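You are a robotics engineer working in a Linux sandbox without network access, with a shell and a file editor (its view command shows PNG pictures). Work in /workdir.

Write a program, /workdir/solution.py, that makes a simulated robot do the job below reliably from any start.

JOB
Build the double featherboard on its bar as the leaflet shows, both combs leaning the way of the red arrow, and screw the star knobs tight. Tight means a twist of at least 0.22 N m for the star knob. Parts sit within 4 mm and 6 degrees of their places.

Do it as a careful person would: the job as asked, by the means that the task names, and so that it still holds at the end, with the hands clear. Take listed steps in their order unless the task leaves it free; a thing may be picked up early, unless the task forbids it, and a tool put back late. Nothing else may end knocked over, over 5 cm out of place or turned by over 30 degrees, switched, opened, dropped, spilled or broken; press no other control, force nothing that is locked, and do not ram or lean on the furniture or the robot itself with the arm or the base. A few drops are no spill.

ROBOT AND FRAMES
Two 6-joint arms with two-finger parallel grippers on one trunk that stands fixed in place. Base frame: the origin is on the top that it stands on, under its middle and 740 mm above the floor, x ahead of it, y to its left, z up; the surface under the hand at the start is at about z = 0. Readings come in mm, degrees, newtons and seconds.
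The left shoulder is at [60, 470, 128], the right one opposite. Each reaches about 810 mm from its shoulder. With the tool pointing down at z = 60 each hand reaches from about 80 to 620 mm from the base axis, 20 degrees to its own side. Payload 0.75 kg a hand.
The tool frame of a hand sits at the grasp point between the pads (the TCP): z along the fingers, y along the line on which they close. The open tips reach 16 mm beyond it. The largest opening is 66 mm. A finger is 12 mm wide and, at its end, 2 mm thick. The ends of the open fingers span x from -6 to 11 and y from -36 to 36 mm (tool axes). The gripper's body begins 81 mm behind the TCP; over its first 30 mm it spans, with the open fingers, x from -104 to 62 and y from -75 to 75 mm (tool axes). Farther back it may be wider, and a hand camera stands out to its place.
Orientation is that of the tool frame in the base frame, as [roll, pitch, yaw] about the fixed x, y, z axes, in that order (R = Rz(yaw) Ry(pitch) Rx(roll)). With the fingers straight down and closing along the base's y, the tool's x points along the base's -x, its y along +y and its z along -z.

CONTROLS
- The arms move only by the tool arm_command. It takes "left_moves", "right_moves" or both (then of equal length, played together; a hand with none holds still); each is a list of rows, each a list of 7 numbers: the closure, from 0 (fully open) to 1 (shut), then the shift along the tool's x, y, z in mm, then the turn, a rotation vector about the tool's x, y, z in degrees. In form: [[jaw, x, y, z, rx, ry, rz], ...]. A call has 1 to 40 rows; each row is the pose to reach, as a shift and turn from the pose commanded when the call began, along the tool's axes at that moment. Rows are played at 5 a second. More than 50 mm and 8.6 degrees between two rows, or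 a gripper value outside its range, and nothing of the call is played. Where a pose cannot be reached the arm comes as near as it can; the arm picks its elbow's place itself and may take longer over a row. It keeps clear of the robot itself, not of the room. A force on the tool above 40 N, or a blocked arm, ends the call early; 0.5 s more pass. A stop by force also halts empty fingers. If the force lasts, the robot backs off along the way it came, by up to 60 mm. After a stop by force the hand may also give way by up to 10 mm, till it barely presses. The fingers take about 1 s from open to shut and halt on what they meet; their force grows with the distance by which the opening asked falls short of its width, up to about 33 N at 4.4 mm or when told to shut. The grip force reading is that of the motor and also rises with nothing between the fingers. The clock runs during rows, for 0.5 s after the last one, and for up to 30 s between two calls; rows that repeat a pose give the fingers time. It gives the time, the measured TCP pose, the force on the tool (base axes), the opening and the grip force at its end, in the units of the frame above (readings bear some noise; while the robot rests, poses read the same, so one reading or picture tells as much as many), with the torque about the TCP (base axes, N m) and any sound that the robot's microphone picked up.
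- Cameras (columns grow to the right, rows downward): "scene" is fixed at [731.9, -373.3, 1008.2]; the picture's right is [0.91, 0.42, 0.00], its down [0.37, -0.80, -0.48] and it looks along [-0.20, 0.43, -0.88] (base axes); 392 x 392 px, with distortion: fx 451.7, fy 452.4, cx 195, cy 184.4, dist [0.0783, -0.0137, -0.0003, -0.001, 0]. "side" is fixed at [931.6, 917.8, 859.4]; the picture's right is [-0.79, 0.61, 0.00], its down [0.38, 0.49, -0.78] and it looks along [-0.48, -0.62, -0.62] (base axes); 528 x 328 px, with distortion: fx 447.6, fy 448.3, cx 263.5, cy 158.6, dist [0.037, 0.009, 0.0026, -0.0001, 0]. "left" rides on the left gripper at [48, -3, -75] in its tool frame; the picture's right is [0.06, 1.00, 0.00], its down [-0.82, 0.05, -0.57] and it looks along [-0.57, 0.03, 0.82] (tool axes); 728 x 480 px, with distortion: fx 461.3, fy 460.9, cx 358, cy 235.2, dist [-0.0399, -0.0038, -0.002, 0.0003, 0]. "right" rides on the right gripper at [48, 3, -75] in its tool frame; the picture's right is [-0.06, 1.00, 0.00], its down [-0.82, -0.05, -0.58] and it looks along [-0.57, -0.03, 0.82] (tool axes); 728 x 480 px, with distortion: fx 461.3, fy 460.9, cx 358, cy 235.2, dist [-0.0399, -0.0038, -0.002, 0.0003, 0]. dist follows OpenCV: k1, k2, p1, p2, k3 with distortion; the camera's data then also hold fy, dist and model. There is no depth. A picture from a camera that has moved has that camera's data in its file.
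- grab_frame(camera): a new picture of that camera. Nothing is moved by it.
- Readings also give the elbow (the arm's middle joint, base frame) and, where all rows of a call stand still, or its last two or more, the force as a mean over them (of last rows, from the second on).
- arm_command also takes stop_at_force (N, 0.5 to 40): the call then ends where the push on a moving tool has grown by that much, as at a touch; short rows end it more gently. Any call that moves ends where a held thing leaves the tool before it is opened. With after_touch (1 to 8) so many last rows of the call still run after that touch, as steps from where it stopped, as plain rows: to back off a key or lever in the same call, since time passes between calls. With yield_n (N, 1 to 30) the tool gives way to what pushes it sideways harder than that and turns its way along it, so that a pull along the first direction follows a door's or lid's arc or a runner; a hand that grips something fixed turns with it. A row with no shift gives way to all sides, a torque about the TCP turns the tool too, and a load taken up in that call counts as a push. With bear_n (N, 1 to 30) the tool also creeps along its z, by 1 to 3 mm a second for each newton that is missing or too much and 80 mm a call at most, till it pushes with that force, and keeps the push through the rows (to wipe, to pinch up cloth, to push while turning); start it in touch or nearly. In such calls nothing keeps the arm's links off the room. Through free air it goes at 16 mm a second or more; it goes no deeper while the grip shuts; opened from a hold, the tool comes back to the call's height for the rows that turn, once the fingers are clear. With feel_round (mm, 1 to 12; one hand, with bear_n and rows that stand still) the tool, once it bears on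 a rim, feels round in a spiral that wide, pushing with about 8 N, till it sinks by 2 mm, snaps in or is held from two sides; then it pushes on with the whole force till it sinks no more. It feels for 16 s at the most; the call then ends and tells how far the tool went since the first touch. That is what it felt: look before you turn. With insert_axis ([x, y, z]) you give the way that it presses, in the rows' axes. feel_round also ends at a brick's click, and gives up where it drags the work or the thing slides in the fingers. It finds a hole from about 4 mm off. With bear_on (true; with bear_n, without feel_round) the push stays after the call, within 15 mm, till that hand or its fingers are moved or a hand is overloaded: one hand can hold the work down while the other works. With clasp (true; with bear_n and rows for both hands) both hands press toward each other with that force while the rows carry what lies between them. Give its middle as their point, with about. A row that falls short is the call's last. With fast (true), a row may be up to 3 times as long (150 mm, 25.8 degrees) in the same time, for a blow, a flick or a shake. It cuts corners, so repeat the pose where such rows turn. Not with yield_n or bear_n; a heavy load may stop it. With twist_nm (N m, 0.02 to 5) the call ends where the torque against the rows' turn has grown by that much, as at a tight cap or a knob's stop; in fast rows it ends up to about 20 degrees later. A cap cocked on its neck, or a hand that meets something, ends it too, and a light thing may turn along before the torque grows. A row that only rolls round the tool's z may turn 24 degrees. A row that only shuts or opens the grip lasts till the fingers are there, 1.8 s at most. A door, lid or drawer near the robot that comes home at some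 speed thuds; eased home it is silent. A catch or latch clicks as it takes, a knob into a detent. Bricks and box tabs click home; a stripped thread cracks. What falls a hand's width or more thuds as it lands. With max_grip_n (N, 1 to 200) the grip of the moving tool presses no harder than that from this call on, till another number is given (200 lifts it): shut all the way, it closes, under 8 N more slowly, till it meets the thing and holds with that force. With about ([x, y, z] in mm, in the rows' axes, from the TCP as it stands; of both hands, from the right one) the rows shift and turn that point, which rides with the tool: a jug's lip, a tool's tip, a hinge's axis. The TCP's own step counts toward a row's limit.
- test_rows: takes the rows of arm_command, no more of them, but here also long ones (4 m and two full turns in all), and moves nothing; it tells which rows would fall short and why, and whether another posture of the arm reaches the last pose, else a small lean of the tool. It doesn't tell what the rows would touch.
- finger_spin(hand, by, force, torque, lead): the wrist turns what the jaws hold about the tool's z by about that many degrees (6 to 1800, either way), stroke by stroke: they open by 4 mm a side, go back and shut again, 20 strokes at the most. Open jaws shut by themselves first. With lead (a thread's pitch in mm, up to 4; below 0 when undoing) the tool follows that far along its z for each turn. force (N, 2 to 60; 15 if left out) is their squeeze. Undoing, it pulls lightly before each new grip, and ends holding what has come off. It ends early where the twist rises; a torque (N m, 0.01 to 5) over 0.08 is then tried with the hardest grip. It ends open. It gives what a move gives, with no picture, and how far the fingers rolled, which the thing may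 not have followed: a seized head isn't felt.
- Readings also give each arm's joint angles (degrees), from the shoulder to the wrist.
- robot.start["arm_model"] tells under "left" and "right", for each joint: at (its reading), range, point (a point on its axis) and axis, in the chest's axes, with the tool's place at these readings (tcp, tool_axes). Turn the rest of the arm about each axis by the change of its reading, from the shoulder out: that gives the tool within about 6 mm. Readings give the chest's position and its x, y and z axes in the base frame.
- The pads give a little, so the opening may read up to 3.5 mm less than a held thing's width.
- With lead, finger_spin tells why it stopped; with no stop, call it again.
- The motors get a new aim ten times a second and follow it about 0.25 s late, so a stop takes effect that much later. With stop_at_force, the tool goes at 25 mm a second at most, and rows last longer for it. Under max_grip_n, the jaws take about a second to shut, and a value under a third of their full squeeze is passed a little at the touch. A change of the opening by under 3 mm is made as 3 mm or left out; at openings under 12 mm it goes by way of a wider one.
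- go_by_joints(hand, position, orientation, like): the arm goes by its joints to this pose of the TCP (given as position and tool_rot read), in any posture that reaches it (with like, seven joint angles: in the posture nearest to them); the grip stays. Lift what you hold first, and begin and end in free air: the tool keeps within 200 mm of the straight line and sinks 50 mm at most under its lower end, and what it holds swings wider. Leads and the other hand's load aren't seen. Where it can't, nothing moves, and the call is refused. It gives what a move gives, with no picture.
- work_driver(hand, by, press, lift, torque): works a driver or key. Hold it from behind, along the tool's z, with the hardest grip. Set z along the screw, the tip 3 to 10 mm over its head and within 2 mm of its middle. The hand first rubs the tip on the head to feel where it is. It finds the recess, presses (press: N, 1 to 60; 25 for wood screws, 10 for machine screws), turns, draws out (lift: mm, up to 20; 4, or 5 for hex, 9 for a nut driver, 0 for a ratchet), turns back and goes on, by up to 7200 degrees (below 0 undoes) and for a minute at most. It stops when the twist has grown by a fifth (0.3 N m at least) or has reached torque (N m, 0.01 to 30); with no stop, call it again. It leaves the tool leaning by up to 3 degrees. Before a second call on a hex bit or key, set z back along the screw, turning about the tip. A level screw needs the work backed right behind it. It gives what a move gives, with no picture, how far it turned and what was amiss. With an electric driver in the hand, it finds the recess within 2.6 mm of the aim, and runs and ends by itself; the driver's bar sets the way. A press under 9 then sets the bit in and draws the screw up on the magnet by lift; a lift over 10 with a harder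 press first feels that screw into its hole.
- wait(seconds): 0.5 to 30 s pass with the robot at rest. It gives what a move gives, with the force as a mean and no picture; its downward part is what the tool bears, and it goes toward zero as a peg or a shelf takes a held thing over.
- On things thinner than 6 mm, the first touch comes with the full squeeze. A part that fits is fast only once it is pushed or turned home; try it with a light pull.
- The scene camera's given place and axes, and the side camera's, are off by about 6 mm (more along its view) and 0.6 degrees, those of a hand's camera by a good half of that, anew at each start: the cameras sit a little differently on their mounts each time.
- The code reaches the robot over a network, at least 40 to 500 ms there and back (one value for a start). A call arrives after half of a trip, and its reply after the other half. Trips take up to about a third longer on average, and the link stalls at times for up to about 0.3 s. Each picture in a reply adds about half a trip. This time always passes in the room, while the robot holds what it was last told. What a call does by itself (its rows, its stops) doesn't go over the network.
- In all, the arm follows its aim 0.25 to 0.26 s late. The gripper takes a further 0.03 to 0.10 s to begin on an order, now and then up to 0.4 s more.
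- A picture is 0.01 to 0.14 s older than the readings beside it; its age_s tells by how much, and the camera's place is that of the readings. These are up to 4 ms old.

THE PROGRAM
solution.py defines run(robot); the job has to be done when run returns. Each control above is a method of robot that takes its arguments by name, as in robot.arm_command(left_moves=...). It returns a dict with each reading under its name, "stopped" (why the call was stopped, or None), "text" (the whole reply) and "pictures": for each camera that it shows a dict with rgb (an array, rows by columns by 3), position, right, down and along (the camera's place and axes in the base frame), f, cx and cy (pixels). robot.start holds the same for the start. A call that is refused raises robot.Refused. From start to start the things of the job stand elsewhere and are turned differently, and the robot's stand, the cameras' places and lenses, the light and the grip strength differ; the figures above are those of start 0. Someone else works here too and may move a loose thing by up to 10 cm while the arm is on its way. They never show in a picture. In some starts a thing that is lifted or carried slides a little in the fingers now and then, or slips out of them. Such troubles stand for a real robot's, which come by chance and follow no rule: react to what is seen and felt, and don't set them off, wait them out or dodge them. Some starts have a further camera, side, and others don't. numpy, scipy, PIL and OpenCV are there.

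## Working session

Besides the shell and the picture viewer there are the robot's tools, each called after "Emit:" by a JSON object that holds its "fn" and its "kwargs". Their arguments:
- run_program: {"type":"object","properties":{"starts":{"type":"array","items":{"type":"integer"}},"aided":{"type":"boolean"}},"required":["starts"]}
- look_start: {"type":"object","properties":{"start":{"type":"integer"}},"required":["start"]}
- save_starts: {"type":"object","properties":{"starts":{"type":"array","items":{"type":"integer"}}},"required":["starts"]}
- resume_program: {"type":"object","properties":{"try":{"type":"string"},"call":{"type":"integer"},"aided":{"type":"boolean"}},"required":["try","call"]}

Start 0 reads:
time_s: 0.0
left_position: [323.9, 719.2, 219.3]
left_tool_rot: [-179.0, -1.2, -179.7]
left_wrist_force: [0.0, -0.6, 0.3]
left_wrist_torque: [0.01, 0.0, 0.02]
left_grip_width: 66.1
left_grasp_force: 0.0
left_joint angles: [-43.3, 1.7, 0.0, 89.6, -0.1, 90.2, -43.0]
left_elbow: [110.0, 517.1, 426.0]
right_position: [334.4, -108.6, 230.0]
right_tool_rot: [-179.1, -0.7, -179.6]
right_wrist_force: [0.0, -0.3, 0.0]
right_wrist_torque: [0.02, 0.01, 0.02]
right_grip_width: 66.1
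right_grasp_force: 0.1
right_joint angles: [52.8, 20.4, 0.0, 61.7, 0.0, 99.0, 52.3]
right_elbow: [156.9, -341.9, 388.1]
chest position: [-0.1, -0.0, 127.9]
chest axes: [[1.0, 0.0, 0.0], [0.0, 1.0, 0.0], [0.0, 0.0, 1.0]]
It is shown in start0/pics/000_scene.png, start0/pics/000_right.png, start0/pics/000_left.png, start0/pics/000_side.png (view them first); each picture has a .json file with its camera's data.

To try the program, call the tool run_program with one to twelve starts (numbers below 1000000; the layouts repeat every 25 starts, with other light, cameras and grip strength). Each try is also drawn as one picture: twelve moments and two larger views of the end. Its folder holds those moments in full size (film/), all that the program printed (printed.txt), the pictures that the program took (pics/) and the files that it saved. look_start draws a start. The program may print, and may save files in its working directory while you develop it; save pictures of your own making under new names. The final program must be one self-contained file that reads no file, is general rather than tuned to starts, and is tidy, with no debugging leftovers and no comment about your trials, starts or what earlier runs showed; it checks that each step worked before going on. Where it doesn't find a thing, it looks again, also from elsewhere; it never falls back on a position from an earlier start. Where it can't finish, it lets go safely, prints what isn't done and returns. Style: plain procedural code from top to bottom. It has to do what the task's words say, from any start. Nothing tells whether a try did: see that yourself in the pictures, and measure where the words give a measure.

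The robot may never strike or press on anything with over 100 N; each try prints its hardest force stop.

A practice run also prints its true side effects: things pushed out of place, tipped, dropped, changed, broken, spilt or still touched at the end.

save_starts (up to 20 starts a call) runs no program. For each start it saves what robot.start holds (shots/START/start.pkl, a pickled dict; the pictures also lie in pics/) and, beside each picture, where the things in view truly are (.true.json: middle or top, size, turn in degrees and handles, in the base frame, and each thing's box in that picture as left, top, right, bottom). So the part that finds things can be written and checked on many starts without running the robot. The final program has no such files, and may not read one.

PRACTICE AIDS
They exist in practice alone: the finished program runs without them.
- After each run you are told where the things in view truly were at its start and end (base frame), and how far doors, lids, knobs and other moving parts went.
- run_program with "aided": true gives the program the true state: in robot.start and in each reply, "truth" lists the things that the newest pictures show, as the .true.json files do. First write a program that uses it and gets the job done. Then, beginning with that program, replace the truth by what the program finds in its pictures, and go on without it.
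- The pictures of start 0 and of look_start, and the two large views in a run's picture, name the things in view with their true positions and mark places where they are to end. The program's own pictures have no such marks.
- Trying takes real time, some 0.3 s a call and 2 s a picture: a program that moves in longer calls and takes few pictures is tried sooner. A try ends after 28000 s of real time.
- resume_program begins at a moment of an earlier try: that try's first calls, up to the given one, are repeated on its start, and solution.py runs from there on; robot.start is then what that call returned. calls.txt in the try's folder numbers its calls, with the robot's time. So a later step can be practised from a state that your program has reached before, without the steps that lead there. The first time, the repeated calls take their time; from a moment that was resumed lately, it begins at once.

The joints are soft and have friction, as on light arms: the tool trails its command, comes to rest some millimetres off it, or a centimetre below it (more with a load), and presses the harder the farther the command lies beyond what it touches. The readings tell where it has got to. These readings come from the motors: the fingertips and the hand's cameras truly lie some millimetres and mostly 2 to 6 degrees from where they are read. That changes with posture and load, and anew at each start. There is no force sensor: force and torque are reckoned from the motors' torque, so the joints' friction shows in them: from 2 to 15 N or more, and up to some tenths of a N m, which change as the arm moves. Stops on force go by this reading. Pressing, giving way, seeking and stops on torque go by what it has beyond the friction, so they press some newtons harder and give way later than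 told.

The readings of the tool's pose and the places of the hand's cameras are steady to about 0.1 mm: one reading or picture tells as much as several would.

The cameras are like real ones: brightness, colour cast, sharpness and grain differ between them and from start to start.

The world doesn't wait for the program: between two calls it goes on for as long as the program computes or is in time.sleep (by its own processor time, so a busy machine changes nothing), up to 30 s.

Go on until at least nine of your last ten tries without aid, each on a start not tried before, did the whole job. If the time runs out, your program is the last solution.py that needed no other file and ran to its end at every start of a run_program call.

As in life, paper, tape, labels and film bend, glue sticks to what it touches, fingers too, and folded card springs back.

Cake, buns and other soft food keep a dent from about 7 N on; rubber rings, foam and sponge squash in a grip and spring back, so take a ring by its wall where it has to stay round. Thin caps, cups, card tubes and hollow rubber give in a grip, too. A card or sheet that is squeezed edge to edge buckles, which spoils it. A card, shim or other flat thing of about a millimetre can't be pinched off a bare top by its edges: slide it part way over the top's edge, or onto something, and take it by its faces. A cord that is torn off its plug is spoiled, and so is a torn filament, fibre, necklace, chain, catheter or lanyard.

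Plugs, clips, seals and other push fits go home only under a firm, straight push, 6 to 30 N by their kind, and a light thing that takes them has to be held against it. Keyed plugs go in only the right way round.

```bash
cd /workdir; ls -laR . | head -50; cat start0/pics/*.json; nproc; python3 -V; python3 -c "import cv2, scipy, numpy; print(cv2.__version__, scipy.__version__, numpy.__version__)"
```

```text
.:
total 16
drwxr-xr-x  4 agent agent 4096 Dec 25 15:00 .
drwxr-xr-x 22 root  root  4096 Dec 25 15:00 ..
drwxr-xr-x  2 agent agent 4096 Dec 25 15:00 pics
drwxr-xr-x  3 agent agent 4096 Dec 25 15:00 start0

./pics:
total 8
drwxr-xr-x 2 agent agent 4096 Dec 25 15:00 .
drwxr-xr-x 4 agent agent 4096 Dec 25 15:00 ..

./start0:
total 12
drwxr-xr-x 3 agent agent 4096 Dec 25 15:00 .
drwxr-xr-x 4 agent agent 4096 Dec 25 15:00 ..
drwxr-xr-x 2 agent agent 4096 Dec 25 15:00 pics

./start0/pics:
total 1352
drwxr-xr-x 2 agent agent   4096 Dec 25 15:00 .
drwxr-xr-x 3 agent agent   4096 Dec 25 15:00 ..
-rw-r--r-- 1 agent agent    273 Jan  1  1970 000_left.json
-rw-r--r-- 1 agent agent 454849 Jan  1  1970 000_left.png
-rw-r--r-- 1 agent agent    276 Jan  1  1970 000_right.json
-rw-r--r-- 1 agent agent 363253 Jan  1  1970 000_right.png
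-rw-r--r-- 1 agent agent    275 Jan  1  1970 000_scene.json
-rw-r--r-- 1 agent agent 240666 Jan  1  1970 000_scene.png
-rw-r--r-- 1 agent agent    271 Jan  1  1970 000_side.json
-rw-r--r-- 1 agent agent 292761 Jan  1  1970 000_side.png
{"position": [277.3, 718.1, 295.6], "right": [-0.0632, 0.9979, -0.0159], "down": [0.829, 0.0613, 0.5559], "along": [0.5558, 0.0219, -0.8311], "f": 461.3, "cx": 358.0, "cy": 235.2, "fy": 460.9, "dist": [-0.0399, -0.0038, -0.002, 0.0003, 0], "model": "radial", "age_s": 0.02}{"position": [288.1, -104.2, 305.4], "right": [0.054, 0.9984, -0.0164], "down": [0.8238, -0.0352, 0.5659], "along": [0.5644, -0.0441, -0.8243], "f": 461.3, "cx": 358.0, "cy": 235.2, "fy": 460.9, "dist": [-0.0399, -0.0038, -0.002, 0.0003, 0], "model": "radial", "age_s": 0.044}{"position": [731.9, -373.3, 1008.2], "right": [0.9076, 0.4199, 0.0], "down": [0.3692, -0.7978, -0.4766], "along": [-0.2002, 0.4326, -0.8791], "f": 451.7, "cx": 195.0, "cy": 184.4, "fy": 452.4, "dist": [0.0783, -0.0137, -0.0003, -0.001, 0], "model": "radial", "age_s": 0.038}{"position": [931.6, 917.8, 859.4], "right": [-0.7948, 0.6069, 0.0], "down": [0.3773, 0.4941, -0.7833], "along": [-0.4753, -0.6226, -0.6217], "f": 447.6, "cx": 263.5, "cy": 158.6, "fy": 448.3, "dist": [0.037, 0.009, 0.0026, -0.0001, 0], "model": "radial", "age_s": 0.021}2
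Python 3.13.15
4.12.0 1.16.1 2.3.5
```

View /workdir/start0/pics/000_scene.png

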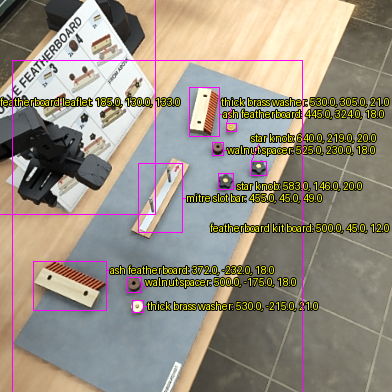

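View /workdir/start0/pics/000_right.png

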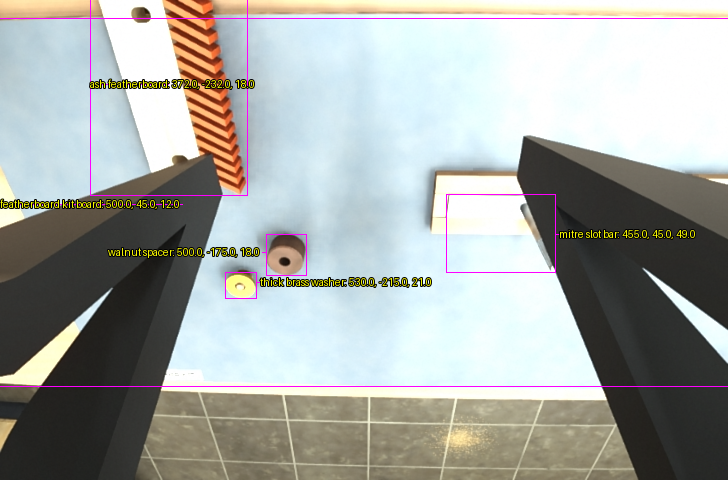

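View /workdir/start0/pics/000_left.png

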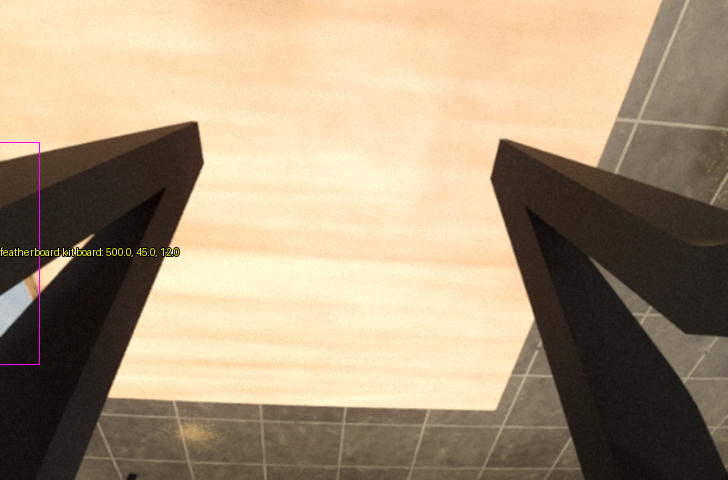

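View /workdir/start0/pics/000_side.png

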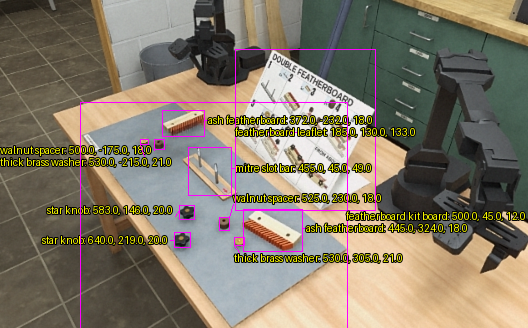

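Emit:
{"fn": "save_starts", "kwargs": {"starts": [0,1,2,3,4,5,6,7,8,9,10,11,12,13,14,15,16,17,18,19]}}

```text
shots/0: start.pkl, pics/000_scene.true.json, pics/000_right.true.json, pics/000_left.true.json, pics/000_side.true.json
shots/1: start.pkl, pics/000_scene.true.json, pics/000_right.true.json, pics/000_left.true.json, pics/000_side.true.json
shots/2: start.pkl, pics/000_scene.true.json, pics/000_right.true.json, pics/000_left.true.json, pics/000_side.true.json
shots/3: start.pkl, pics/000_scene.true.json, pics/000_right.true.json, pics/000_left.true.json, pics/000_side.true.json
shots/4: start.pkl, pics/000_scene.true.json, pics/000_right.true.json, pics/000_left.true.json, pics/000_side.true.json
shots/5: start.pkl, pics/000_scene.true.json, pics/000_right.true.json, pics/000_left.true.json, pics/000_side.true.json
shots/6: start.pkl, pics/000_scene.true.json, pics/000_right.true.json, pics/000_left.true.json, pics/000_side.true.json
shots/7: start.pkl, pics/000_scene.true.json, pics/000_right.true.json, pics/000_left.true.json, pics/000_side.true.json
shots/8: start.pkl, pics/000_scene.true.json, pics/000_right.true.json, pics/000_left.true.json, pics/000_side.true.json
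shots/9: start.pkl, pics/000_scene.true.json, pics/000_right.true.json, pics/000_left.true.json, pics/000_side.true.json
shots/10: start.pkl, pics/000_scene.true.json, pics/000_right.true.json, pics/000_left.true.json, pics/000_side.true.json
shots/11: start.pkl, pics/000_scene.true.json, pics/000_right.true.json, pics/000_left.true.json, pics/000_side.true.json
shots/12: start.pkl, pics/000_scene.true.json, pics/000_right.true.json, pics/000_left.true.json, pics/000_side.true.json
shots/13: start.pkl, pics/000_scene.true.json, pics/000_right.true.json, pics/000_left.true.json, pics/000_side.true.json
shots/14: start.pkl, pics/000_scene.true.json, pics/000_right.true.json, pics/000_left.true.json, pics/000_side.true.json
shots/15: start.pkl, pics/000_scene.true.json, pics/000_right.true.json, pics/000_left.true.json, pics/000_side.true.json
shots/16: start.pkl, pics/000_scene.true.json, pics/000_right.true.json, pics/000_left.true.json, pics/000_side.true.json
shots/17: start.pkl, pics/000_scene.true.json, pics/000_right.true.json, pics/000_left.true.json, pics/000_side.true.json
shots/18: start.pkl, pics/000_scene.true.json, pics/000_right.true.json, pics/000_left.true.json, pics/000_side.true.json
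shots/19: start.pkl, pics/000_scene.true.json, pics/000_right.true.json, pics/000_left.true.json, pics/000_side.true.json
```

Emit:
{"fn": "look_start", "kwargs": {"start": 1}}

```text
time_s: 0.0
left_position: [327.3, 133.9, 265.6]
left_tool_rot: [179.0, -0.8, 179.8]
left_wrist_force: [0.6, -0.5, 0.1]
left_wrist_torque: [-0.01, -0.02, 0.01]
left_grip_width: 66.0
left_grasp_force: 0.2
left_joint angles: [51.5, 16.3, 0.0, 61.0, 0.0, 104.0, 51.2]
left_elbow: [148.1, 359.0, 399.0]
right_position: [324.4, -137.2, 229.7]
right_tool_rot: [-179.1, -0.9, -179.5]
right_wrist_force: [-0.5, 0.1, 0.5]
right_wrist_torque: [-0.01, -0.03, 0.0]
right_grip_width: 66.0
right_grasp_force: 0.0
right_joint angles: [51.5, 14.0, 0.0, 71.3, 0.1, 96.0, 50.9]
right_elbow: [141.1, -368.0, 405.0]
chest position: [-0.1, 0.1, 128.0]
chest axes: [[1.0, 0.0, 0.0], [0.0, 1.0, 0.0], [0.0, 0.0, 1.0]]
pictures: runs/002_start1/pics/000_scene.png, runs/002_start1/pics/000_right.png, runs/002_start1/pics/000_left.png, runs/002_start1/pics/000_side.png
```

```bash
cd /workdir; ls shots/0 shots/0/pics shots/*/pics/*side.png; cat shots/0/pics/000_scene.true.json; echo; python3 -c "
import pickle
s=pickle.load(open('shots/0/start.pkl','rb'))
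for k,v in s.items():
    if k=='pictures':
        for c,p in v.items(): print(c,{a:(b if a!='rgb' else b.shape) for a,b in p.items()})
    else: print(k,v)
"
```

```text
shots/0/pics/000_side.png
shots/1/pics/000_side.png
shots/10/pics/000_side.png
shots/11/pics/000_side.png
shots/12/pics/000_side.png
shots/13/pics/000_side.png
shots/14/pics/000_side.png
shots/15/pics/000_side.png
shots/16/pics/000_side.png
shots/17/pics/000_side.png
shots/18/pics/000_side.png
shots/19/pics/000_side.png
shots/2/pics/000_side.png
shots/3/pics/000_side.png
shots/4/pics/000_side.png
shots/5/pics/000_side.png
shots/6/pics/000_side.png
shots/7/pics/000_side.png
shots/8/pics/000_side.png
shots/9/pics/000_side.png

shots/0:
pics
start.pkl

shots/0/pics:
000_left.json
000_left.png
000_left.true.json
000_right.json
000_right.png
000_right.true.json
000_scene.json
000_scene.png
000_scene.true.json
000_side.json
000_side.png
000_side.true.json
{"time_s": 0.0, "things": [{"name": "ash featherboard", "centre": [372.0, -232.0, 18.0], "size": [141.0, 58.0, 18.0], "yaw": 2.0, "tilt": 0, "foot_top_z": [9.0, 27.0], "box": [33, 261, 106, 310]}, {"name": "ash featherboard", "centre": [445.0, 324.0, 18.0], "size": [141.0, 58.0, 18.0], "yaw": -75.0, "tilt": 0, "foot_top_z": [9.0, 27.0], "box": [189, 87, 219, 136]}, {"name": "walnut spacer", "centre": [500.0, -175.0, 18.0], "size": [28.0, 28.0, 18.0], "yaw": 175.0, "tilt": 0, "foot_top_z": [9.0, 27.0], "box": [127, 277, 141, 292]}, {"name": "thick brass washer", "centre": [530.0, -215.0, 21.0], "size": [24.0, 24.0, 3.0], "yaw": 90.0, "tilt": 0, "foot_top_z": [19.0, 22.0], "box": [132, 300, 143, 312]}, {"name": "walnut spacer", "centre": [525.0, 230.0, 18.0], "size": [28.0, 28.0, 18.0], "yaw": 90.0, "tilt": 0, "foot_top_z": [9.0, 27.0], "box": [212, 142, 223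, 155]}, {"name": "thick brass washer", "centre": [530.0, 305.0, 21.0], "size": [24.0, 24.0, 3.0], "yaw": 90.0, "tilt": 0, "foot_top_z": [19.0, 22.0], "box": [226, 123, 236, 131]}, {"name": "star knob", "centre": [583.0, 146.0, 20.0], "size": [37.0, 38.0, 22.0], "yaw": 35.0, "tilt": 0, "foot_top_z": [9.0, 31.0], "box": [218, 173, 233, 189]}, {"name": "star knob", "centre": [640.0, 219.0, 20.0], "size": [37.0, 38.0, 22.0], "yaw": 154.0, "tilt": 0, "foot_top_z": [9.0, 31.0], "box": [251, 161, 266, 175]}, {"name": "mitre slot bar", "centre": [455.0, 45.0, 49.0], "size": [200.0, 19.0, 80.0], "yaw": 90.0, "tilt": 0, "foot_top_z": [9.0, 89.0], "box": [138, 163, 182, 232]}, {"name": "featherboard leaflet", "centre": [185.0, 130.0, 133.0], "size": [420.0, 193.0, 265.0], "yaw": 88.0, "tilt": 0, "foot_top_z": [0.0, 265.0], "box": [-17, -6, 155, 214]}, {"name": "featherboard kit board", "centre": [500.0, 45.0, 12.0], "size": [860.0, 340.0, 24.0], "yaw": 90.0, "tilt": 0, "foot_top_z": [0.0, 24.0], "box": [12, 60, 302, 397]}]}
stopped None
text time_s: 0.0
left_position: [323.9, 719.2, 219.3]
left_tool_rot: [-179.0, -1.2, -179.7]
left_wrist_force: [0.0, -0.6, 0.3]
left_wrist_torque: [0.01, 0.0, 0.02]
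left_grip_width: 66.1
left_grasp_force: 0.0
left_joint angles: [-43.3, 1.7, 0.0, 89.6, -0.1, 90.2, -43.0]
left_elbow: [110.0, 517.1, 426.0]
right_position: [334.4, -108.6, 230.0]
right_tool_rot: [-179.1, -0.7, -179.6]
right_wrist_force: [0.0, -0.3, 0.0]
right_wrist_torque: [0.02, 0.01, 0.02]
right_grip_width: 66.1
right_grasp_force: 0.1
right_joint angles: [52.8, 20.4, 0.0, 61.7, 0.0, 99.0, 52.3]
right_elbow: [156.9, -341.9, 388.1]
chest position: [-0.1, -0.0, 127.9]
chest axes: [[1.0, 0.0, 0.0], [0.0, 1.0, 0.0], [0.0, 0.0, 1.0]]
time_s 0.0
left_position [323.9, 719.2, 219.3]
left_tool_rot [-179.0, -1.2, -179.7]
left_wrist_force [0.0, -0.6, 0.3]
left_wrist_torque [0.01, 0.0, 0.02]
left_grip_width 66.1
left_grasp_force 0.0
left_joint angles [-43.3, 1.7, 0.0, 89.6, -0.1, 90.2, -43.0]
left_elbow [110.0, 517.1, 426.0]
right_position [334.4, -108.6, 230.0]
right_tool_rot [-179.1, -0.7, -179.6]
right_wrist_force [0.0, -0.3, 0.0]
right_wrist_torque [0.02, 0.01, 0.02]
right_grip_width 66.1
right_grasp_force 0.1
right_joint angles [52.8, 20.4, 0.0, 61.7, 0.0, 99.0, 52.3]
right_elbow [156.9, -341.9, 388.1]
chest position [-0.1, -0.0, 127.9]
chest axes [[1.0, 0.0, 0.0], [0.0, 1.0, 0.0], [0.0, 0.0, 1.0]]
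scene {'position': array([ 731.9, -373.3, 1008.2]), 'right': array([0.9076, 0.4199, 0.    ]), 'down': array([ 0.3692, -0.7978, -0.4766]), 'along': array([-0.2002,  0.4326, -0.8791]), 'f': 451.7, 'cx': 195.0, 'cy': 184.4, 'fy': 452.4, 'dist': array([ 0.0783, -0.0137, -0.0003, -0.001 ,  0.    ]), 'model': 'radial', 'age_s': 0.038, 'rgb': (392, 392, 3)}
right {'position': array([ 288.1, -104.2,  305.4]), 'right': array([ 0.054 ,  0.9984, -0.0164]), 'down': array([ 0.8238, -0.0352,  0.5659]), 'along': array([ 0.5644, -0.0441, -0.8243]), 'f': 461.3, 'cx': 358.0, 'cy': 235.2, 'fy': 460.9, 'dist': array([-0.0399, -0.0038, -0.002 ,  0.0003,  0.    ]), 'model': 'radial', 'age_s': 0.044, 'rgb': (480, 728, 3)}
left {'position': array([277.3, 718.1, 295.6]), 'right': array([-0.0632,  0.9979, -0.0159]), 'down': array([0.829 , 0.0613, 0.5559]), 'along': array([ 0.5558,  0.0219, -0.8311]), 'f': 461.3, 'cx': 358.0, 'cy': 235.2, 'fy': 460.9, 'dist': array([-0.0399, -0.0038, -0.002 ,  0.0003,  0.    ]), 'model': 'radial', 'age_s': 0.02, 'rgb': (480, 728, 3)}
side {'position': array([931.6, 917.8, 859.4]), 'right': array([-0.7948,  0.6069,  0.    ]), 'down': array([ 0.3773,  0.4941, -0.7833]), 'along': array([-0.4753, -0.6226, -0.6217]), 'f': 447.6, 'cx': 263.5, 'cy': 158.6, 'fy': 448.3, 'dist': array([ 0.037 ,  0.009 ,  0.0026, -0.0001,  0.    ]), 'model': 'radial', 'age_s': 0.021, 'rgb': (328, 528, 3)}
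arm_model {'left': {'at': [-43.26, 1.72, 0.0, 89.62, -0.15, 90.25, -43.03], 'range': [[-175.0, 175.0], [-104.0, 70.0], [0.0, 0.0], [2.0, 178.0], [-175.0, 175.0], [-105.0, 126.0], [-175.0, 175.0]], 'point': [[60.0, 470.0, -48.0], [60.0, 470.0, 0.0], [60.0, 470.0, 0.0], [109.9, 517.0, 298.1], [255.5, 654.0, 293.4], [328.3, 722.5, 291.0], [326.0, 720.7, 186.3]], 'axis': [[0.0, 0.0, -1.0], [-0.6853, 0.7282, 0.0], [0.0, 0.0, 0.0], [-0.6853, 0.7282, 0.0], [-0.728, -0.6851, 0.0235], [-0.6853, 0.7283, 0.0026], [0.0221, 0.0172, 0.9996]], 'slides': [False, False, False, False, False, False, False], 'tcp': [324.0, 719.1, 91.4], 'tool_axes': [[-0.9998, -0.0046, 0.0214], [-0.0049, 0.9998, -0.0171], [-0.0213, -0.0172, -0.9996]]}, 'right': {'at': [52.8, 20.43, 0.0, 61.7, 0.0, 99.01, 52.33], 'range': [[-175.0, 175.0], [-104.0, 70.0], [0.0, 0.0], [2.0, 178.0], [-175.0, 175.0], [-105.0, 126.0], [-175.0, 175.0]], 'point': [[60.0, -470.0, -48.0], [60.0, -470.0, 0.0], [60.0, -470.0, 0.0], [157.1, -342.1, 260.4], [276.8, -184.4, 287.8], [336.7, -105.5, 301.5], [335.5, -107.1, 196.7]], 'axis': [[0.0, 0.0, 1.0], [-0.7965, 0.6046, 0.0], [0.0, 0.0, 0.0], [-0.7965, 0.6046, 0.0], [0.599, 0.789, 0.1369], [-0.7965, 0.6046, 0.0001], [-0.0121, -0.0158, -0.9998]], 'slides': [False, False, False, False, False, False, False], 'tcp': [334.4, -108.6, 101.8], 'tool_axes': [[-0.9999, -0.0073, 0.0114], [-0.0074, 0.9999, -0.0157], [-0.0113, -0.0158, -0.9998]]}}
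```

Emit:
{"fn": "save_starts", "kwargs": {"starts": [20,21,22,23,24]}}

```text
shots/20: start.pkl, pics/000_scene.true.json, pics/000_right.true.json, pics/000_left.true.json, pics/000_side.true.json
shots/21: start.pkl, pics/000_scene.true.json, pics/000_right.true.json, pics/000_left.true.json, pics/000_side.true.json
shots/22: start.pkl, pics/000_scene.true.json, pics/000_right.true.json, pics/000_left.true.json, pics/000_side.true.json
shots/23: start.pkl, pics/000_scene.true.json, pics/000_right.true.json, pics/000_left.true.json, pics/000_side.true.json
shots/24: start.pkl, pics/000_scene.true.json, pics/000_right.true.json, pics/000_left.true.json, pics/000_side.true.json
```

```bash
cd /workdir; mkdir -p tools view; cat > tools/mont.py <<'E'
import sys, cv2, numpy as np
def mont(files, cols, out, scale=1.0, labels=None):
    ims=[]
    for i,f in enumerate(files):
        im=cv2.imread(f) if isinstance(f,str) else f
        im=cv2.resize(im,None,fx=scale,fy=scale,interpolation=cv2.INTER_CUBIC if scale>1 else cv2.INTER_AREA)
        if labels: cv2.putText(im,str(labels[i]),(3,14),0,0.5,(0,0,255),1)
        ims.append(im)
    h=max(i.shape[0] for i in ims); w=max(i.shape[1] for i in ims)
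    rows=(len(ims)+cols-1)//cols
    M=np.zeros((rows*h,cols*w,3),np.uint8)
    for k,im in enumerate(ims):
        M[(k//cols)*h:(k//cols)*h+im.shape[0],(k%cols)*w:(k%cols)*w+im.shape[1]]=im
    cv2.imwrite(out,M)
if __name__=='__main__':
    out,cols,scale=sys.argv[1],int(sys.argv[2]),float(sys.argv[3])
    fs=sys.argv[4:]
    mont(fs,cols,out,scale,[f.split('/')[-1] if 'shots' not in f else f.split('/')[1] for f in fs])
E
python3 tools/mont.py view/sc1.png 4 1 $(for i in $(seq 0 11); do echo shots/$i/pics/000_scene.png; done)
python3 tools/mont.py view/sc2.png 4 1 $(for i in $(seq 12 24); do echo shots/$i/pics/000_scene.png; done)
python3 - <<'E'
import json,pickle
for i in range(25):
    s=pickle.load(open(f'shots/{i}/start.pkl','rb'))
    th={}
    for c in s['pictures']:
        for t in json.load(open(f'shots/{i}/pics/000_{c}.true.json'))['things']:
            th[(t['name'],tuple(t['centre']))]=t
    print(i,list(s['pictures']),s['left_position'],s['right_position'],s['pictures']['scene']['position'], s['arm_model']['left']['point'][0])
    for k,t in sorted(th.items()): print('    ',t['name'],t['centre'],t['size'],t['yaw'],t['tilt'])
    if i>5: break
E
```

```text
0 ['scene', 'right', 'left', 'side'] [323.9, 719.2, 219.3] [334.4, -108.6, 230.0] [ 731.9 -373.3 1008.2] [60.0, 470.0, -48.0]
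     ash featherboard [372.0, -232.0, 18.0] [141.0, 58.0, 18.0] 2.0 0
     ash featherboard [445.0, 324.0, 18.0] [141.0, 58.0, 18.0] -75.0 0
     featherboard kit board [500.0, 45.0, 12.0] [860.0, 340.0, 24.0] 90.0 0
     featherboard leaflet [185.0, 130.0, 133.0] [420.0, 193.0, 265.0] 88.0 0
     mitre slot bar [455.0, 45.0, 49.0] [200.0, 19.0, 80.0] 90.0 0
     star knob [583.0, 146.0, 20.0] [37.0, 38.0, 22.0] 35.0 0
     star knob [640.0, 219.0, 20.0] [37.0, 38.0, 22.0] 154.0 0
     thick brass washer [530.0, -215.0, 21.0] [24.0, 24.0, 3.0] 90.0 0
     thick brass washer [530.0, 305.0, 21.0] [24.0, 24.0, 3.0] 90.0 0
     walnut spacer [500.0, -175.0, 18.0] [28.0, 28.0, 18.0] 175.0 0
     walnut spacer [525.0, 230.0, 18.0] [28.0, 28.0, 18.0] 90.0 0
1 ['scene', 'right', 'left', 'side'] [327.3, 133.9, 265.6] [324.4, -137.2, 229.7] [ 993.5 -307.9  882.2] [60.0, 470.0, -48.0]
     ash featherboard [419.0, 342.0, 18.0] [141.0, 58.0, 18.0] -114.0 0
     ash featherboard [456.0, -215.0, 18.0] [141.0, 58.0, 18.0] 79.0 0
     featherboard kit board [550.0, 45.0, 12.0] [860.0, 340.0, 24.0] 90.0 0
     featherboard leaflet [209.0, -16.0, 133.0] [420.0, 193.0, 265.0] 95.0 0
     mitre slot bar [505.0, 45.0, 49.0] [200.0, 19.0, 80.0] 90.0 0
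     star knob [639.0, 167.0, 20.0] [37.0, 38.0, 22.0] -44.0 0
     star knob [640.0, 53.0, 20.0] [37.0, 38.0, 22.0] 93.0 0
     thick brass washer [580.0, -215.0, 21.0] [24.0, 24.0, 3.0] 90.0 0
     thick brass washer [580.0, 305.0, 21.0] [24.0, 24.0, 3.0] 90.0 0
     walnut spacer [523.0, 286.0, 18.0] [28.0, 28.0, 18.0] -174.0 0
     walnut spacer [537.0, -209.0, 18.0] [28.0, 28.0, 18.0] 75.0 0
2 ['scene', 'right', 'left', 'side'] [318.8, 151.6, 229.8] [339.9, -89.8, 228.9] [779.7 700.  822.8] [60.0, 470.0, -48.0]
     ash featherboard [361.0, 404.0, 18.0] [141.0, 58.0, 18.0] 37.0 0
     ash featherboard [448.0, -197.0, 18.0] [141.0, 58.0, 18.0] -111.0 0
     featherboard kit board [500.0, 95.0, 12.0] [860.0, 340.0, 24.0] 90.0 0
     featherboard leaflet [174.0, 70.0, 133.0] [420.0, 193.0, 265.0] 92.0 0
     mitre slot bar [455.0, 95.0, 49.0] [200.0, 19.0, 80.0] 90.0 0
     star knob [590.0, 401.0, 20.0] [37.0, 38.0, 22.0] -49.0 0
     star knob [635.0, -9.0, 20.0] [37.0, 38.0, 22.0] -15.0 0
     thick brass washer [530.0, -165.0, 21.0] [24.0, 24.0, 3.0] 90.0 0
     thick brass washer [530.0, 355.0, 21.0] [24.0, 24.0, 3.0] 90.0 0
     walnut spacer [481.0, 343.0, 18.0] [28.0, 28.0, 18.0] -97.0 0
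     walnut spacer [545.0, -86.0, 18.0] [28.0, 28.0, 18.0] 10.0 0
3 ['scene', 'right', 'left', 'side'] [335.8, 110.8, 267.9] [279.6, -217.2, 307.6] [1129.6 -686.7 1000.9] [60.0, 470.0, -48.0]
     ash featherboard [415.0, 318.0, 18.0] [141.0, 58.0, 18.0] -163.0 0
     ash featherboard [450.0, -261.0, 18.0] [141.0, 58.0, 18.0] -75.0 0
     featherboard kit board [550.0, 45.0, 12.0] [860.0, 340.0, 24.0] 90.0 0
     featherboard leaflet [201.0, 60.0, 133.0] [420.0, 193.0, 265.0] 94.0 0
     mitre slot bar [505.0, 45.0, 49.0] [200.0, 19.0, 80.0] 90.0 0
     star knob [562.0, -295.0, 20.0] [37.0, 38.0, 22.0] -68.0 0
     star knob [635.0, 154.0, 20.0] [37.0, 38.0, 22.0] 166.0 0
     thick brass washer [580.0, -215.0, 21.0] [24.0, 24.0, 3.0] 90.0 0
     thick brass washer [580.0, 305.0, 21.0] [24.0, 24.0, 3.0] 90.0 0
     walnut spacer [527.0, -138.0, 18.0] [28.0, 28.0, 18.0] -71.0 0
     walnut spacer [575.0, 230.0, 18.0] [28.0, 28.0, 18.0] 90.0 0
4 ['scene', 'right', 'left', 'side'] [343.2, 80.9, 229.4] [312.5, -162.9, 230.7] [926.8 499.  877.4] [60.0, 470.0, -48.0]
     ash featherboard [361.0, 390.0, 18.0] [141.0, 58.0, 18.0] 43.0 0
     ash featherboard [372.0, -214.0, 18.0] [141.0, 58.0, 18.0] 82.0 0
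     featherboard kit board [500.0, 95.0, 12.0] [860.0, 340.0, 24.0] 90.0 0
     featherboard leaflet [189.0, 87.0, 133.0] [420.0, 193.0, 265.0] 85.0 0
     mitre slot bar [455.0, 95.0, 49.0] [200.0, 19.0, 80.0] 90.0 0
     star knob [458.0, -251.0, 20.0] [37.0, 38.0, 22.0] 65.0 0
     star knob [601.0, 163.0, 20.0] [37.0, 38.0, 22.0] -142.0 0
     thick brass washer [530.0, -165.0, 21.0] [24.0, 24.0, 3.0] 90.0 0
     thick brass washer [530.0, 355.0, 21.0] [24.0, 24.0, 3.0] 90.0 0
     walnut spacer [484.0, 307.0, 18.0] [28.0, 28.0, 18.0] -9.0 0
     walnut spacer [510.0, -121.0, 18.0] [28.0, 28.0, 18.0] -103.0 0
5 ['scene', 'right', 'left', 'side'] [346.1, 68.2, 228.9] [309.3, -169.8, 230.8] [ 968.2 -388.7  865. ] [60.0, 470.0, -48.0]
     ash featherboard [426.0, 271.0, 18.0] [141.0, 58.0, 18.0] -53.0 0
     ash featherboard [428.0, -242.0, 18.0] [141.0, 58.0, 18.0] 15.0 0
     featherboard kit board [550.0, 45.0, 12.0] [860.0, 340.0, 24.0] 90.0 0
     featherboard leaflet [227.0, 154.0, 133.0] [420.0, 193.0, 265.0] 96.0 0
     mitre slot bar [505.0, 45.0, 49.0] [200.0, 19.0, 80.0] 90.0 0
     star knob [608.0, -286.0, 20.0] [37.0, 38.0, 22.0] 82.0 0
     star knob [651.0, -24.0, 20.0] [37.0, 38.0, 22.0] -13.0 0
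     thick brass washer [580.0, -215.0, 21.0] [24.0, 24.0, 3.0] 90.0 0
     thick brass washer [580.0, 305.0, 21.0] [24.0, 24.0, 3.0] 90.0 0
     walnut spacer [528.0, 267.0, 18.0] [28.0, 28.0, 18.0] 149.0 0
     walnut spacer [536.0, -140.0, 18.0] [28.0, 28.0, 18.0] -41.0 0
6 ['scene', 'right', 'left', 'side'] [347.7, 58.8, 228.5] [341.8, -239.6, 231.1] [1095.9 -751.9 1071.5] [60.0, 470.0, -48.0]
     ash featherboard [369.0, 291.0, 18.0] [141.0, 58.0, 18.0] -73.0 0
     ash featherboard [420.0, -302.0, 18.0] [141.0, 58.0, 18.0] -60.0 0
     featherboard kit board [500.0, -5.0, 12.0] [860.0, 340.0, 24.0] 90.0 0
     featherboard leaflet [186.0, -99.0, 133.0] [420.0, 193.0, 265.0] 95.0 0
     mitre slot bar [455.0, -5.0, 49.0] [200.0, 19.0, 80.0] 90.0 0
     star knob [557.0, 152.0, 20.0] [37.0, 38.0, 22.0] -21.0 0
     star knob [638.0, -289.0, 20.0] [37.0, 38.0, 22.0] -38.0 0
     thick brass washer [530.0, -265.0, 21.0] [24.0, 24.0, 3.0] 90.0 0
     thick brass washer [530.0, 255.0, 21.0] [24.0, 24.0, 3.0] 90.0 0
     walnut spacer [483.0, 292.0, 18.0] [28.0, 28.0, 18.0] 99.0 0
     walnut spacer [558.0, -313.0, 18.0] [28.0, 28.0, 18.0] -18.0 0
```

View /workdir/view/sc1.png

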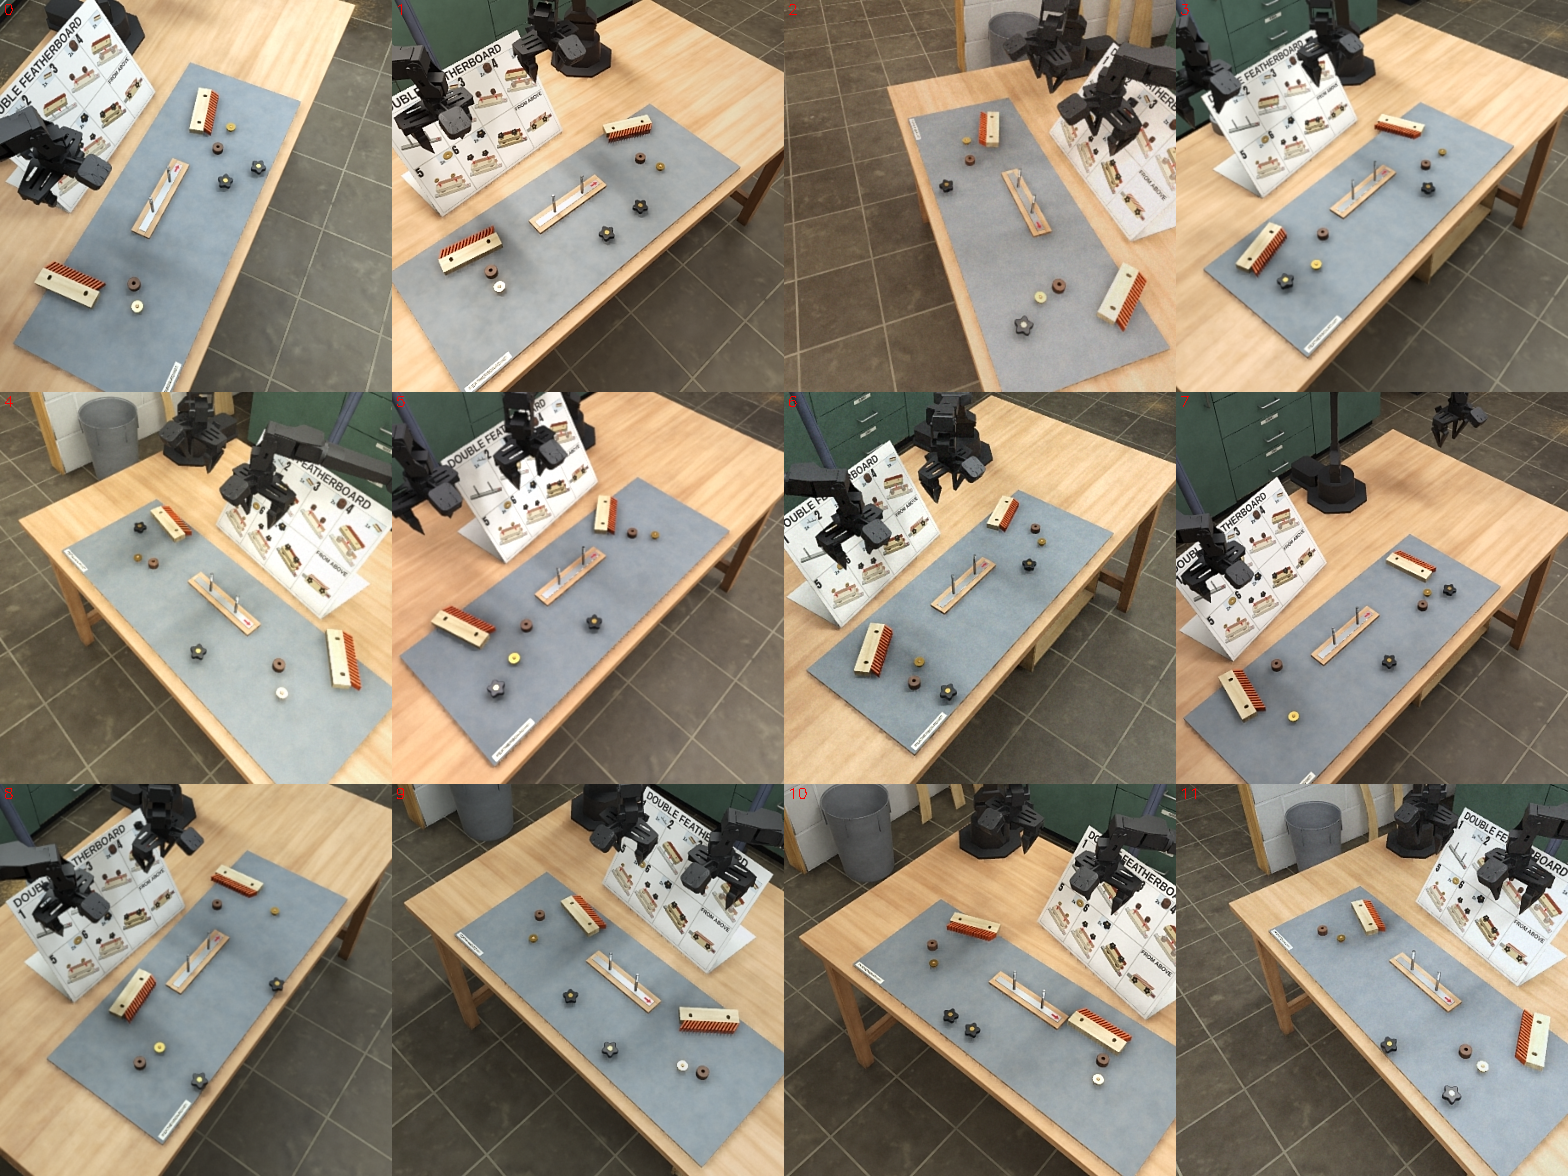

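```bash
cd /workdir; python3 - <<'E'
import json,pickle
for i in range(25):
    s=pickle.load(open(f'shots/{i}/start.pkl','rb'))
    th={}
    for c in s['pictures']:
        for t in json.load(open(f'shots/{i}/pics/000_{c}.true.json'))['things']:
            th[(t['name'],tuple(t['centre']))]=t
    L=sorted(th.items())
    bar=[t for k,t in L if 'bar' in t['name']][0]
    o=f"{i} {len(s['pictures'])} bar{bar['centre'][:2]} {bar['yaw']} "
    for k,t in L:
        n=t['name']
        if 'kit' in n or 'bar' in n: continue
        o+=f" {n.split()[-1][:4]}({t['centre'][0]:.0f},{t['centre'][1]:.0f}"+(f",{t['yaw']:.0f})" if 'feather' in n else ')')
    print(o, 'L',[round(v) for v in s['left_position']],'R',[round(v) for v in s['right_position']])
E
python3 - <<'E'
import cv2
im=cv2.imread('/workdir/shots/0/pics/000_side.png')
cv2.imwrite('/workdir/view/a.png',cv2.resize(im[40:220,220:390],None,fx=6,fy=6,interpolation=cv2.INTER_CUBIC))
E
```

```text
0 4 bar[455.0, 45.0] 90.0  feat(372,-232,2) feat(445,324,-75) leaf(185,130,88) knob(583,146) knob(640,219) wash(530,-215) wash(530,305) spac(500,-175) spac(525,230) L [324, 719, 219] R [334, -109, 230]
1 4 bar[505.0, 45.0] 90.0  feat(419,342,-114) feat(456,-215,79) leaf(209,-16,95) knob(639,167) knob(640,53) wash(580,-215) wash(580,305) spac(523,286) spac(537,-209) L [327, 134, 266] R [324, -137, 230]
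2 4 bar[455.0, 95.0] 90.0  feat(361,404,37) feat(448,-197,-111) leaf(174,70,92) knob(590,401) knob(635,-9) wash(530,-165) wash(530,355) spac(481,343) spac(545,-86) L [319, 152, 230] R [340, -90, 229]
3 4 bar[505.0, 45.0] 90.0  feat(415,318,-163) feat(450,-261,-75) leaf(201,60,94) knob(562,-295) knob(635,154) wash(580,-215) wash(580,305) spac(527,-138) spac(575,230) L [336, 111, 268] R [280, -217, 308]
4 4 bar[455.0, 95.0] 90.0  feat(361,390,43) feat(372,-214,82) leaf(189,87,85) knob(458,-251) knob(601,163) wash(530,-165) wash(530,355) spac(484,307) spac(510,-121) L [343, 81, 229] R [312, -163, 231]
5 4 bar[505.0, 45.0] 90.0  feat(426,271,-53) feat(428,-242,15) leaf(227,154,96) knob(608,-286) knob(651,-24) wash(580,-215) wash(580,305) spac(528,267) spac(536,-140) L [346, 68, 229] R [309, -170, 231]
6 4 bar[455.0, -5.0] 90.0  feat(369,291,-73) feat(420,-302,-60) leaf(186,-99,95) knob(557,152) knob(638,-289) wash(530,-265) wash(530,255) spac(483,292) spac(558,-313) L [348, 59, 228] R [342, -240, 231]
7 4 bar[505.0, 45.0] 90.0  feat(438,-255,-14) feat(476,359,7) leaf(210,-15,100) knob(622,351) knob(651,50) wash(580,-215) wash(580,305) spac(441,-145) spac(599,258) L [330, 713, 220] R [311, -166, 231]
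8 4 bar[505.0, 45.0] 90.0  feat(433,337,-177) feat(440,-138,-82) leaf(248,-19,85) knob(703,-229) knob(713,94) wash(580,-215) wash(580,305) spac(436,231) spac(567,-272) L [340, 94, 229] R [310, -168, 231]
9 4 bar[505.0, 45.0] 90.0  feat(425,-183,80) feat(443,272,-48) leaf(216,-22,85) knob(636,-7) knob(670,163) wash(580,-215) wash(580,305) spac(513,-265) spac(560,347) L [324, 142, 266] R [335, -106, 229]
10 4 bar[505.0, 45.0] 90.0  feat(409,-226,-69) feat(467,232,92) leaf(217,113,77) knob(671,8) knob(677,-60) wash(580,-215) wash(580,305) spac(531,285) spac(535,-265) L [337, 108, 259] R [306, -176, 269]
11 4 bar[505.0, 45.0] 90.0  feat(437,328,-151) feat(463,-241,71) leaf(214,4,85) knob(681,307) knob(705,139) wash(580,-215) wash(580,305) spac(580,256) spac(602,-276) L [334, 117, 229] R [310, -169, 230]
12 4 bar[455.0, 95.0] 90.0  feat(367,-188,-94) feat(388,363,-57) leaf(179,77,96) knob(626,384) knob(666,78) wash(530,-165) wash(530,355) spac(460,-134) spac(480,341) L [321, 148, 230] R [323, -142, 230]
13 4 bar[455.0, 95.0] 90.0  feat(381,371,-169) feat(397,-167,-168) leaf(166,111,91) knob(581,-6) knob(591,57) wash(530,-165) wash(530,355) spac(515,-90) spac(536,314) L [323, 146, 271] R [337, -102, 229]
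14 4 bar[505.0, 45.0] 90.0  feat(436,-158,159) feat(471,264,-120) leaf(239,140,86) knob(677,-204) knob(677,-32) wash(580,-215) wash(580,305) spac(542,-172) spac(575,230) L [345, 73, 229] R [362, -209, 230]
15 4 bar[505.0, -55.0] 90.0  feat(408,156,67) feat(470,-344,-46) leaf(206,-86,79) knob(551,281) knob(705,-132) wash(580,-315) wash(580,205) spac(429,-243) spac(536,183) L [345, 74, 229] R [298, -190, 276]
16 4 bar[455.0, 95.0] 90.0  feat(422,-209,12) feat(449,330,77) leaf(192,73,85) knob(510,214) knob(652,225) wash(530,-165) wash(530,355) spac(545,-98) spac(549,287) L [360, 212, 230] R [329, -125, 230]
17 4 bar[505.0, 45.0] 90.0  feat(458,-205,94) feat(462,299,-93) leaf(225,4,82) knob(565,-130) knob(669,67) wash(580,-215) wash(580,305) spac(527,-203) spac(530,269) L [282, 64, 272] R [350, -228, 232]
18 4 bar[455.0, 95.0] 90.0  feat(362,-163,81) feat(365,281,-100) leaf(175,95,85) knob(607,213) knob(650,136) wash(530,-165) wash(530,355) spac(518,-118) spac(525,280) L [289, 205, 274] R [336, -104, 229]
19 4 bar[505.0, 45.0] 90.0  feat(431,252,59) feat(466,-274,1) leaf(206,37,83) knob(635,72) knob(642,-11) wash(580,-215) wash(580,305) spac(451,-214) spac(533,255) L [324, 141, 230] R [325, -138, 230]
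20 4 bar[455.0, 95.0] 90.0  feat(359,-223,33) feat(387,306,148) leaf(164,15,90) knob(656,-6) knob(660,269) wash(530,-165) wash(530,355) spac(482,-172) spac(536,405) L [327, 133, 230] R [322, -142, 230]
21 4 bar[505.0, 45.0] 90.0  feat(444,-150,90) feat(468,330,99) leaf(212,14,99) knob(650,51) knob(656,151) wash(580,-215) wash(580,305) spac(538,303) spac(541,-165) L [319, 151, 230] R [325, -136, 251]
22 4 bar[505.0, 45.0] 90.0  feat(412,-268,173) feat(444,367,-8) leaf(232,28,82) knob(549,-308) knob(677,64) wash(580,-215) wash(580,305) spac(526,246) spac(535,-215) L [279, 74, 281] R [296, -193, 253]
23 4 bar[505.0, 45.0] 90.0  feat(434,245,81) feat(437,-178,-121) leaf(202,3,95) knob(658,-230) knob(716,221) wash(580,-215) wash(580,305) spac(528,235) spac(537,-214) L [341, 90, 229] R [340, -242, 231]
24 4 bar[455.0, 95.0] 90.0  feat(363,400,-87) feat(386,-197,171) leaf(158,76,90) knob(647,74) knob(659,-50) wash(530,-165) wash(530,355) spac(499,294) spac(502,-115) L [328, 131, 230] R [315, -158, 231]
```

View /workdir/view/a.png

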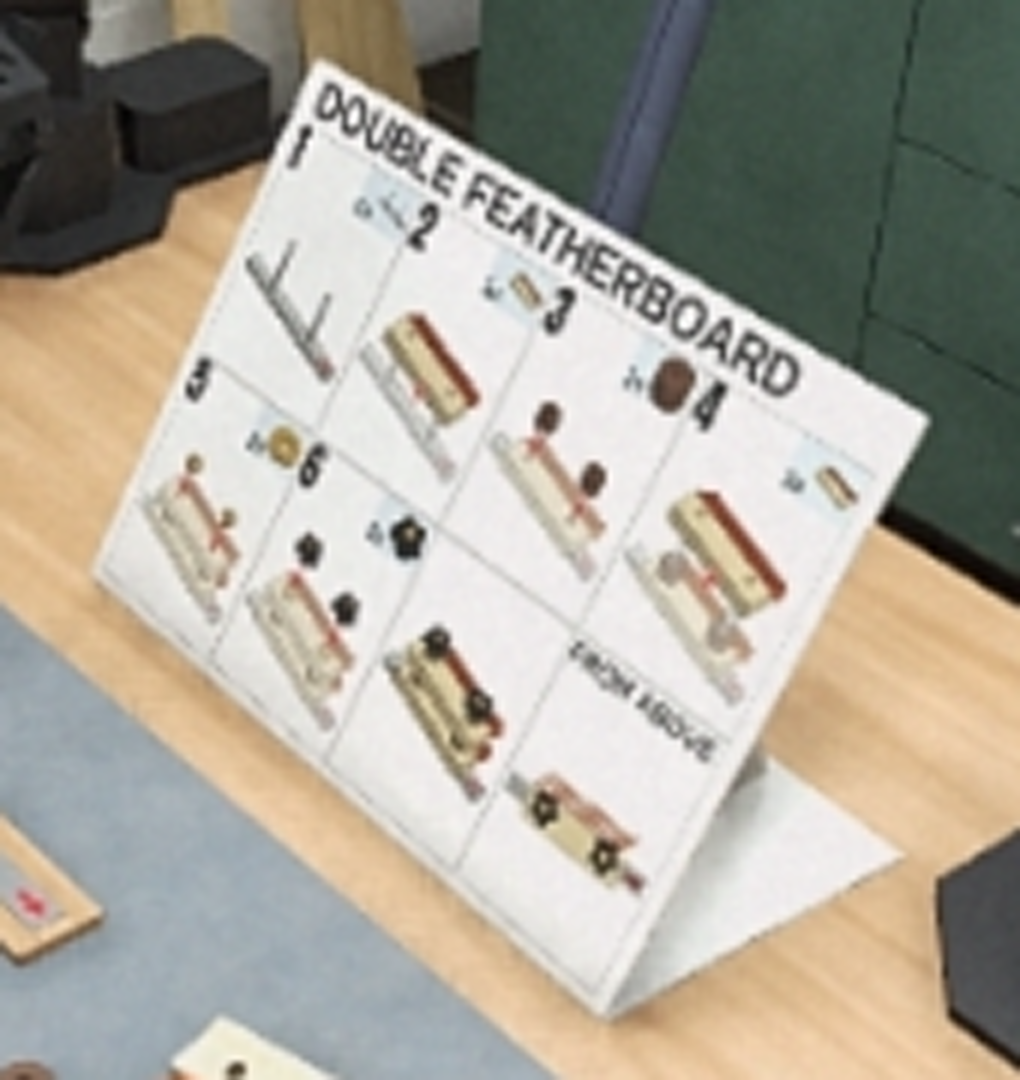

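```bash
cd /workdir; cat > tools/lib0.py <<'E'
import numpy as np, cv2, pickle
from scipy.spatial.transform import Rotation as Rot
SH={'left':np.array([60.,470,128]),'right':np.array([60.,-470,128])}
S={}
def note(r):
    S['last']=r
    return r
def pose(h):
    r=S['last']
    return np.array(r[h+'_position'],float),Rot.from_euler('xyz',r[h+'_tool_rot'],degrees=True).as_matrix()
def lean(az,tilt,roll=0):
    D=np.diag([-1.,1,-1])
    return Rot.from_euler('z',az,degrees=True).as_matrix()@Rot.from_euler('y',-tilt,degrees=True).as_matrix()@D@Rot.from_euler('z',roll,degrees=True).as_matrix()
def azim(h,p):
    return np.degrees(np.arctan2(p[1]-SH[h][1],p[0]-SH[h][0]))
def move(robot,h,p,R,jaw=None,step=35,hold=1,**kw):
    if jaw is not None: S[h+'jaw']=jaw
    jaw=S.get(h+'jaw',0)
    p0,R0=pose(h)
    d=R0.T@(np.array(p,float)-p0); w=Rot.from_matrix(R0.T@R).as_rotvec(degrees=True)
    n=int(max(1,np.ceil(np.linalg.norm(d)/step),np.ceil(np.linalg.norm(w)/7)))
    rows=[[jaw,*(d*k/n),*(w*k/n)] for k in list(range(1,n+1))+[n]*hold]
    rows=[[float(v) for v in r] for r in rows]
    r=note(robot.arm_command(**{h+'_moves':rows},**kw))
    p1,R1=pose(h)
    print(h,'->',np.round(p,1),'got',p1,'rot err',np.round(Rot.from_matrix(R1@R.T).as_rotvec(degrees=True),1),'F',r[h+'_wrist_force'],'T',r[h+'_wrist_torque'],'w',r[h+'_grip_width'],'stop',r['stopped'],list(r.get('pictures',{})),r[h+'_joint angles'])
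    return r
E
cat tools/lib0.py > solution.py; cat >> solution.py <<'E'
def run(robot):
    note(robot.start)
    h='right'
    r=move(robot,h,[400,-150,230],lean(20,0))
    print(r['text']); print([k for k in r])
    r=move(robot,h,[430,-30,140],lean(50,5))
    g=robot.grab_frame(camera='right'); print(g['text']); print([k for k in g]); print(g.get('truth'))
    r=move(robot,h,[420,20,130],lean(0,0))
    g=robot.grab_frame(camera='right')
    r=move(robot,h,[350,-232,130],lean(0,0))
    g=robot.grab_frame(camera='right')
    r=move(robot,h,[490,-200,80],lean(0,0))
    g=robot.grab_frame(camera='right')
    r=move(robot,h,[400,-200,200],lean(0,0))
    h='left'
    r=move(robot,h,[400,400,230],lean(0,0))
    r=move(robot,h,[550,160,90],lean(-30,5))
    g=robot.grab_frame(camera='left')
    r=move(robot,h,[450,130,130],lean(-40,0))
    g=robot.grab_frame(camera='left')
    r=move(robot,h,[450,150,220],lean(-100,0))
    r=move(robot,h,[400,200,220],lean(-180,0))
    g=robot.grab_frame(camera='left')
    r=move(robot,h,[350,220,170],lean(-180,15))
    g=robot.grab_frame(camera='left')
E
```

```text
(no output)
```

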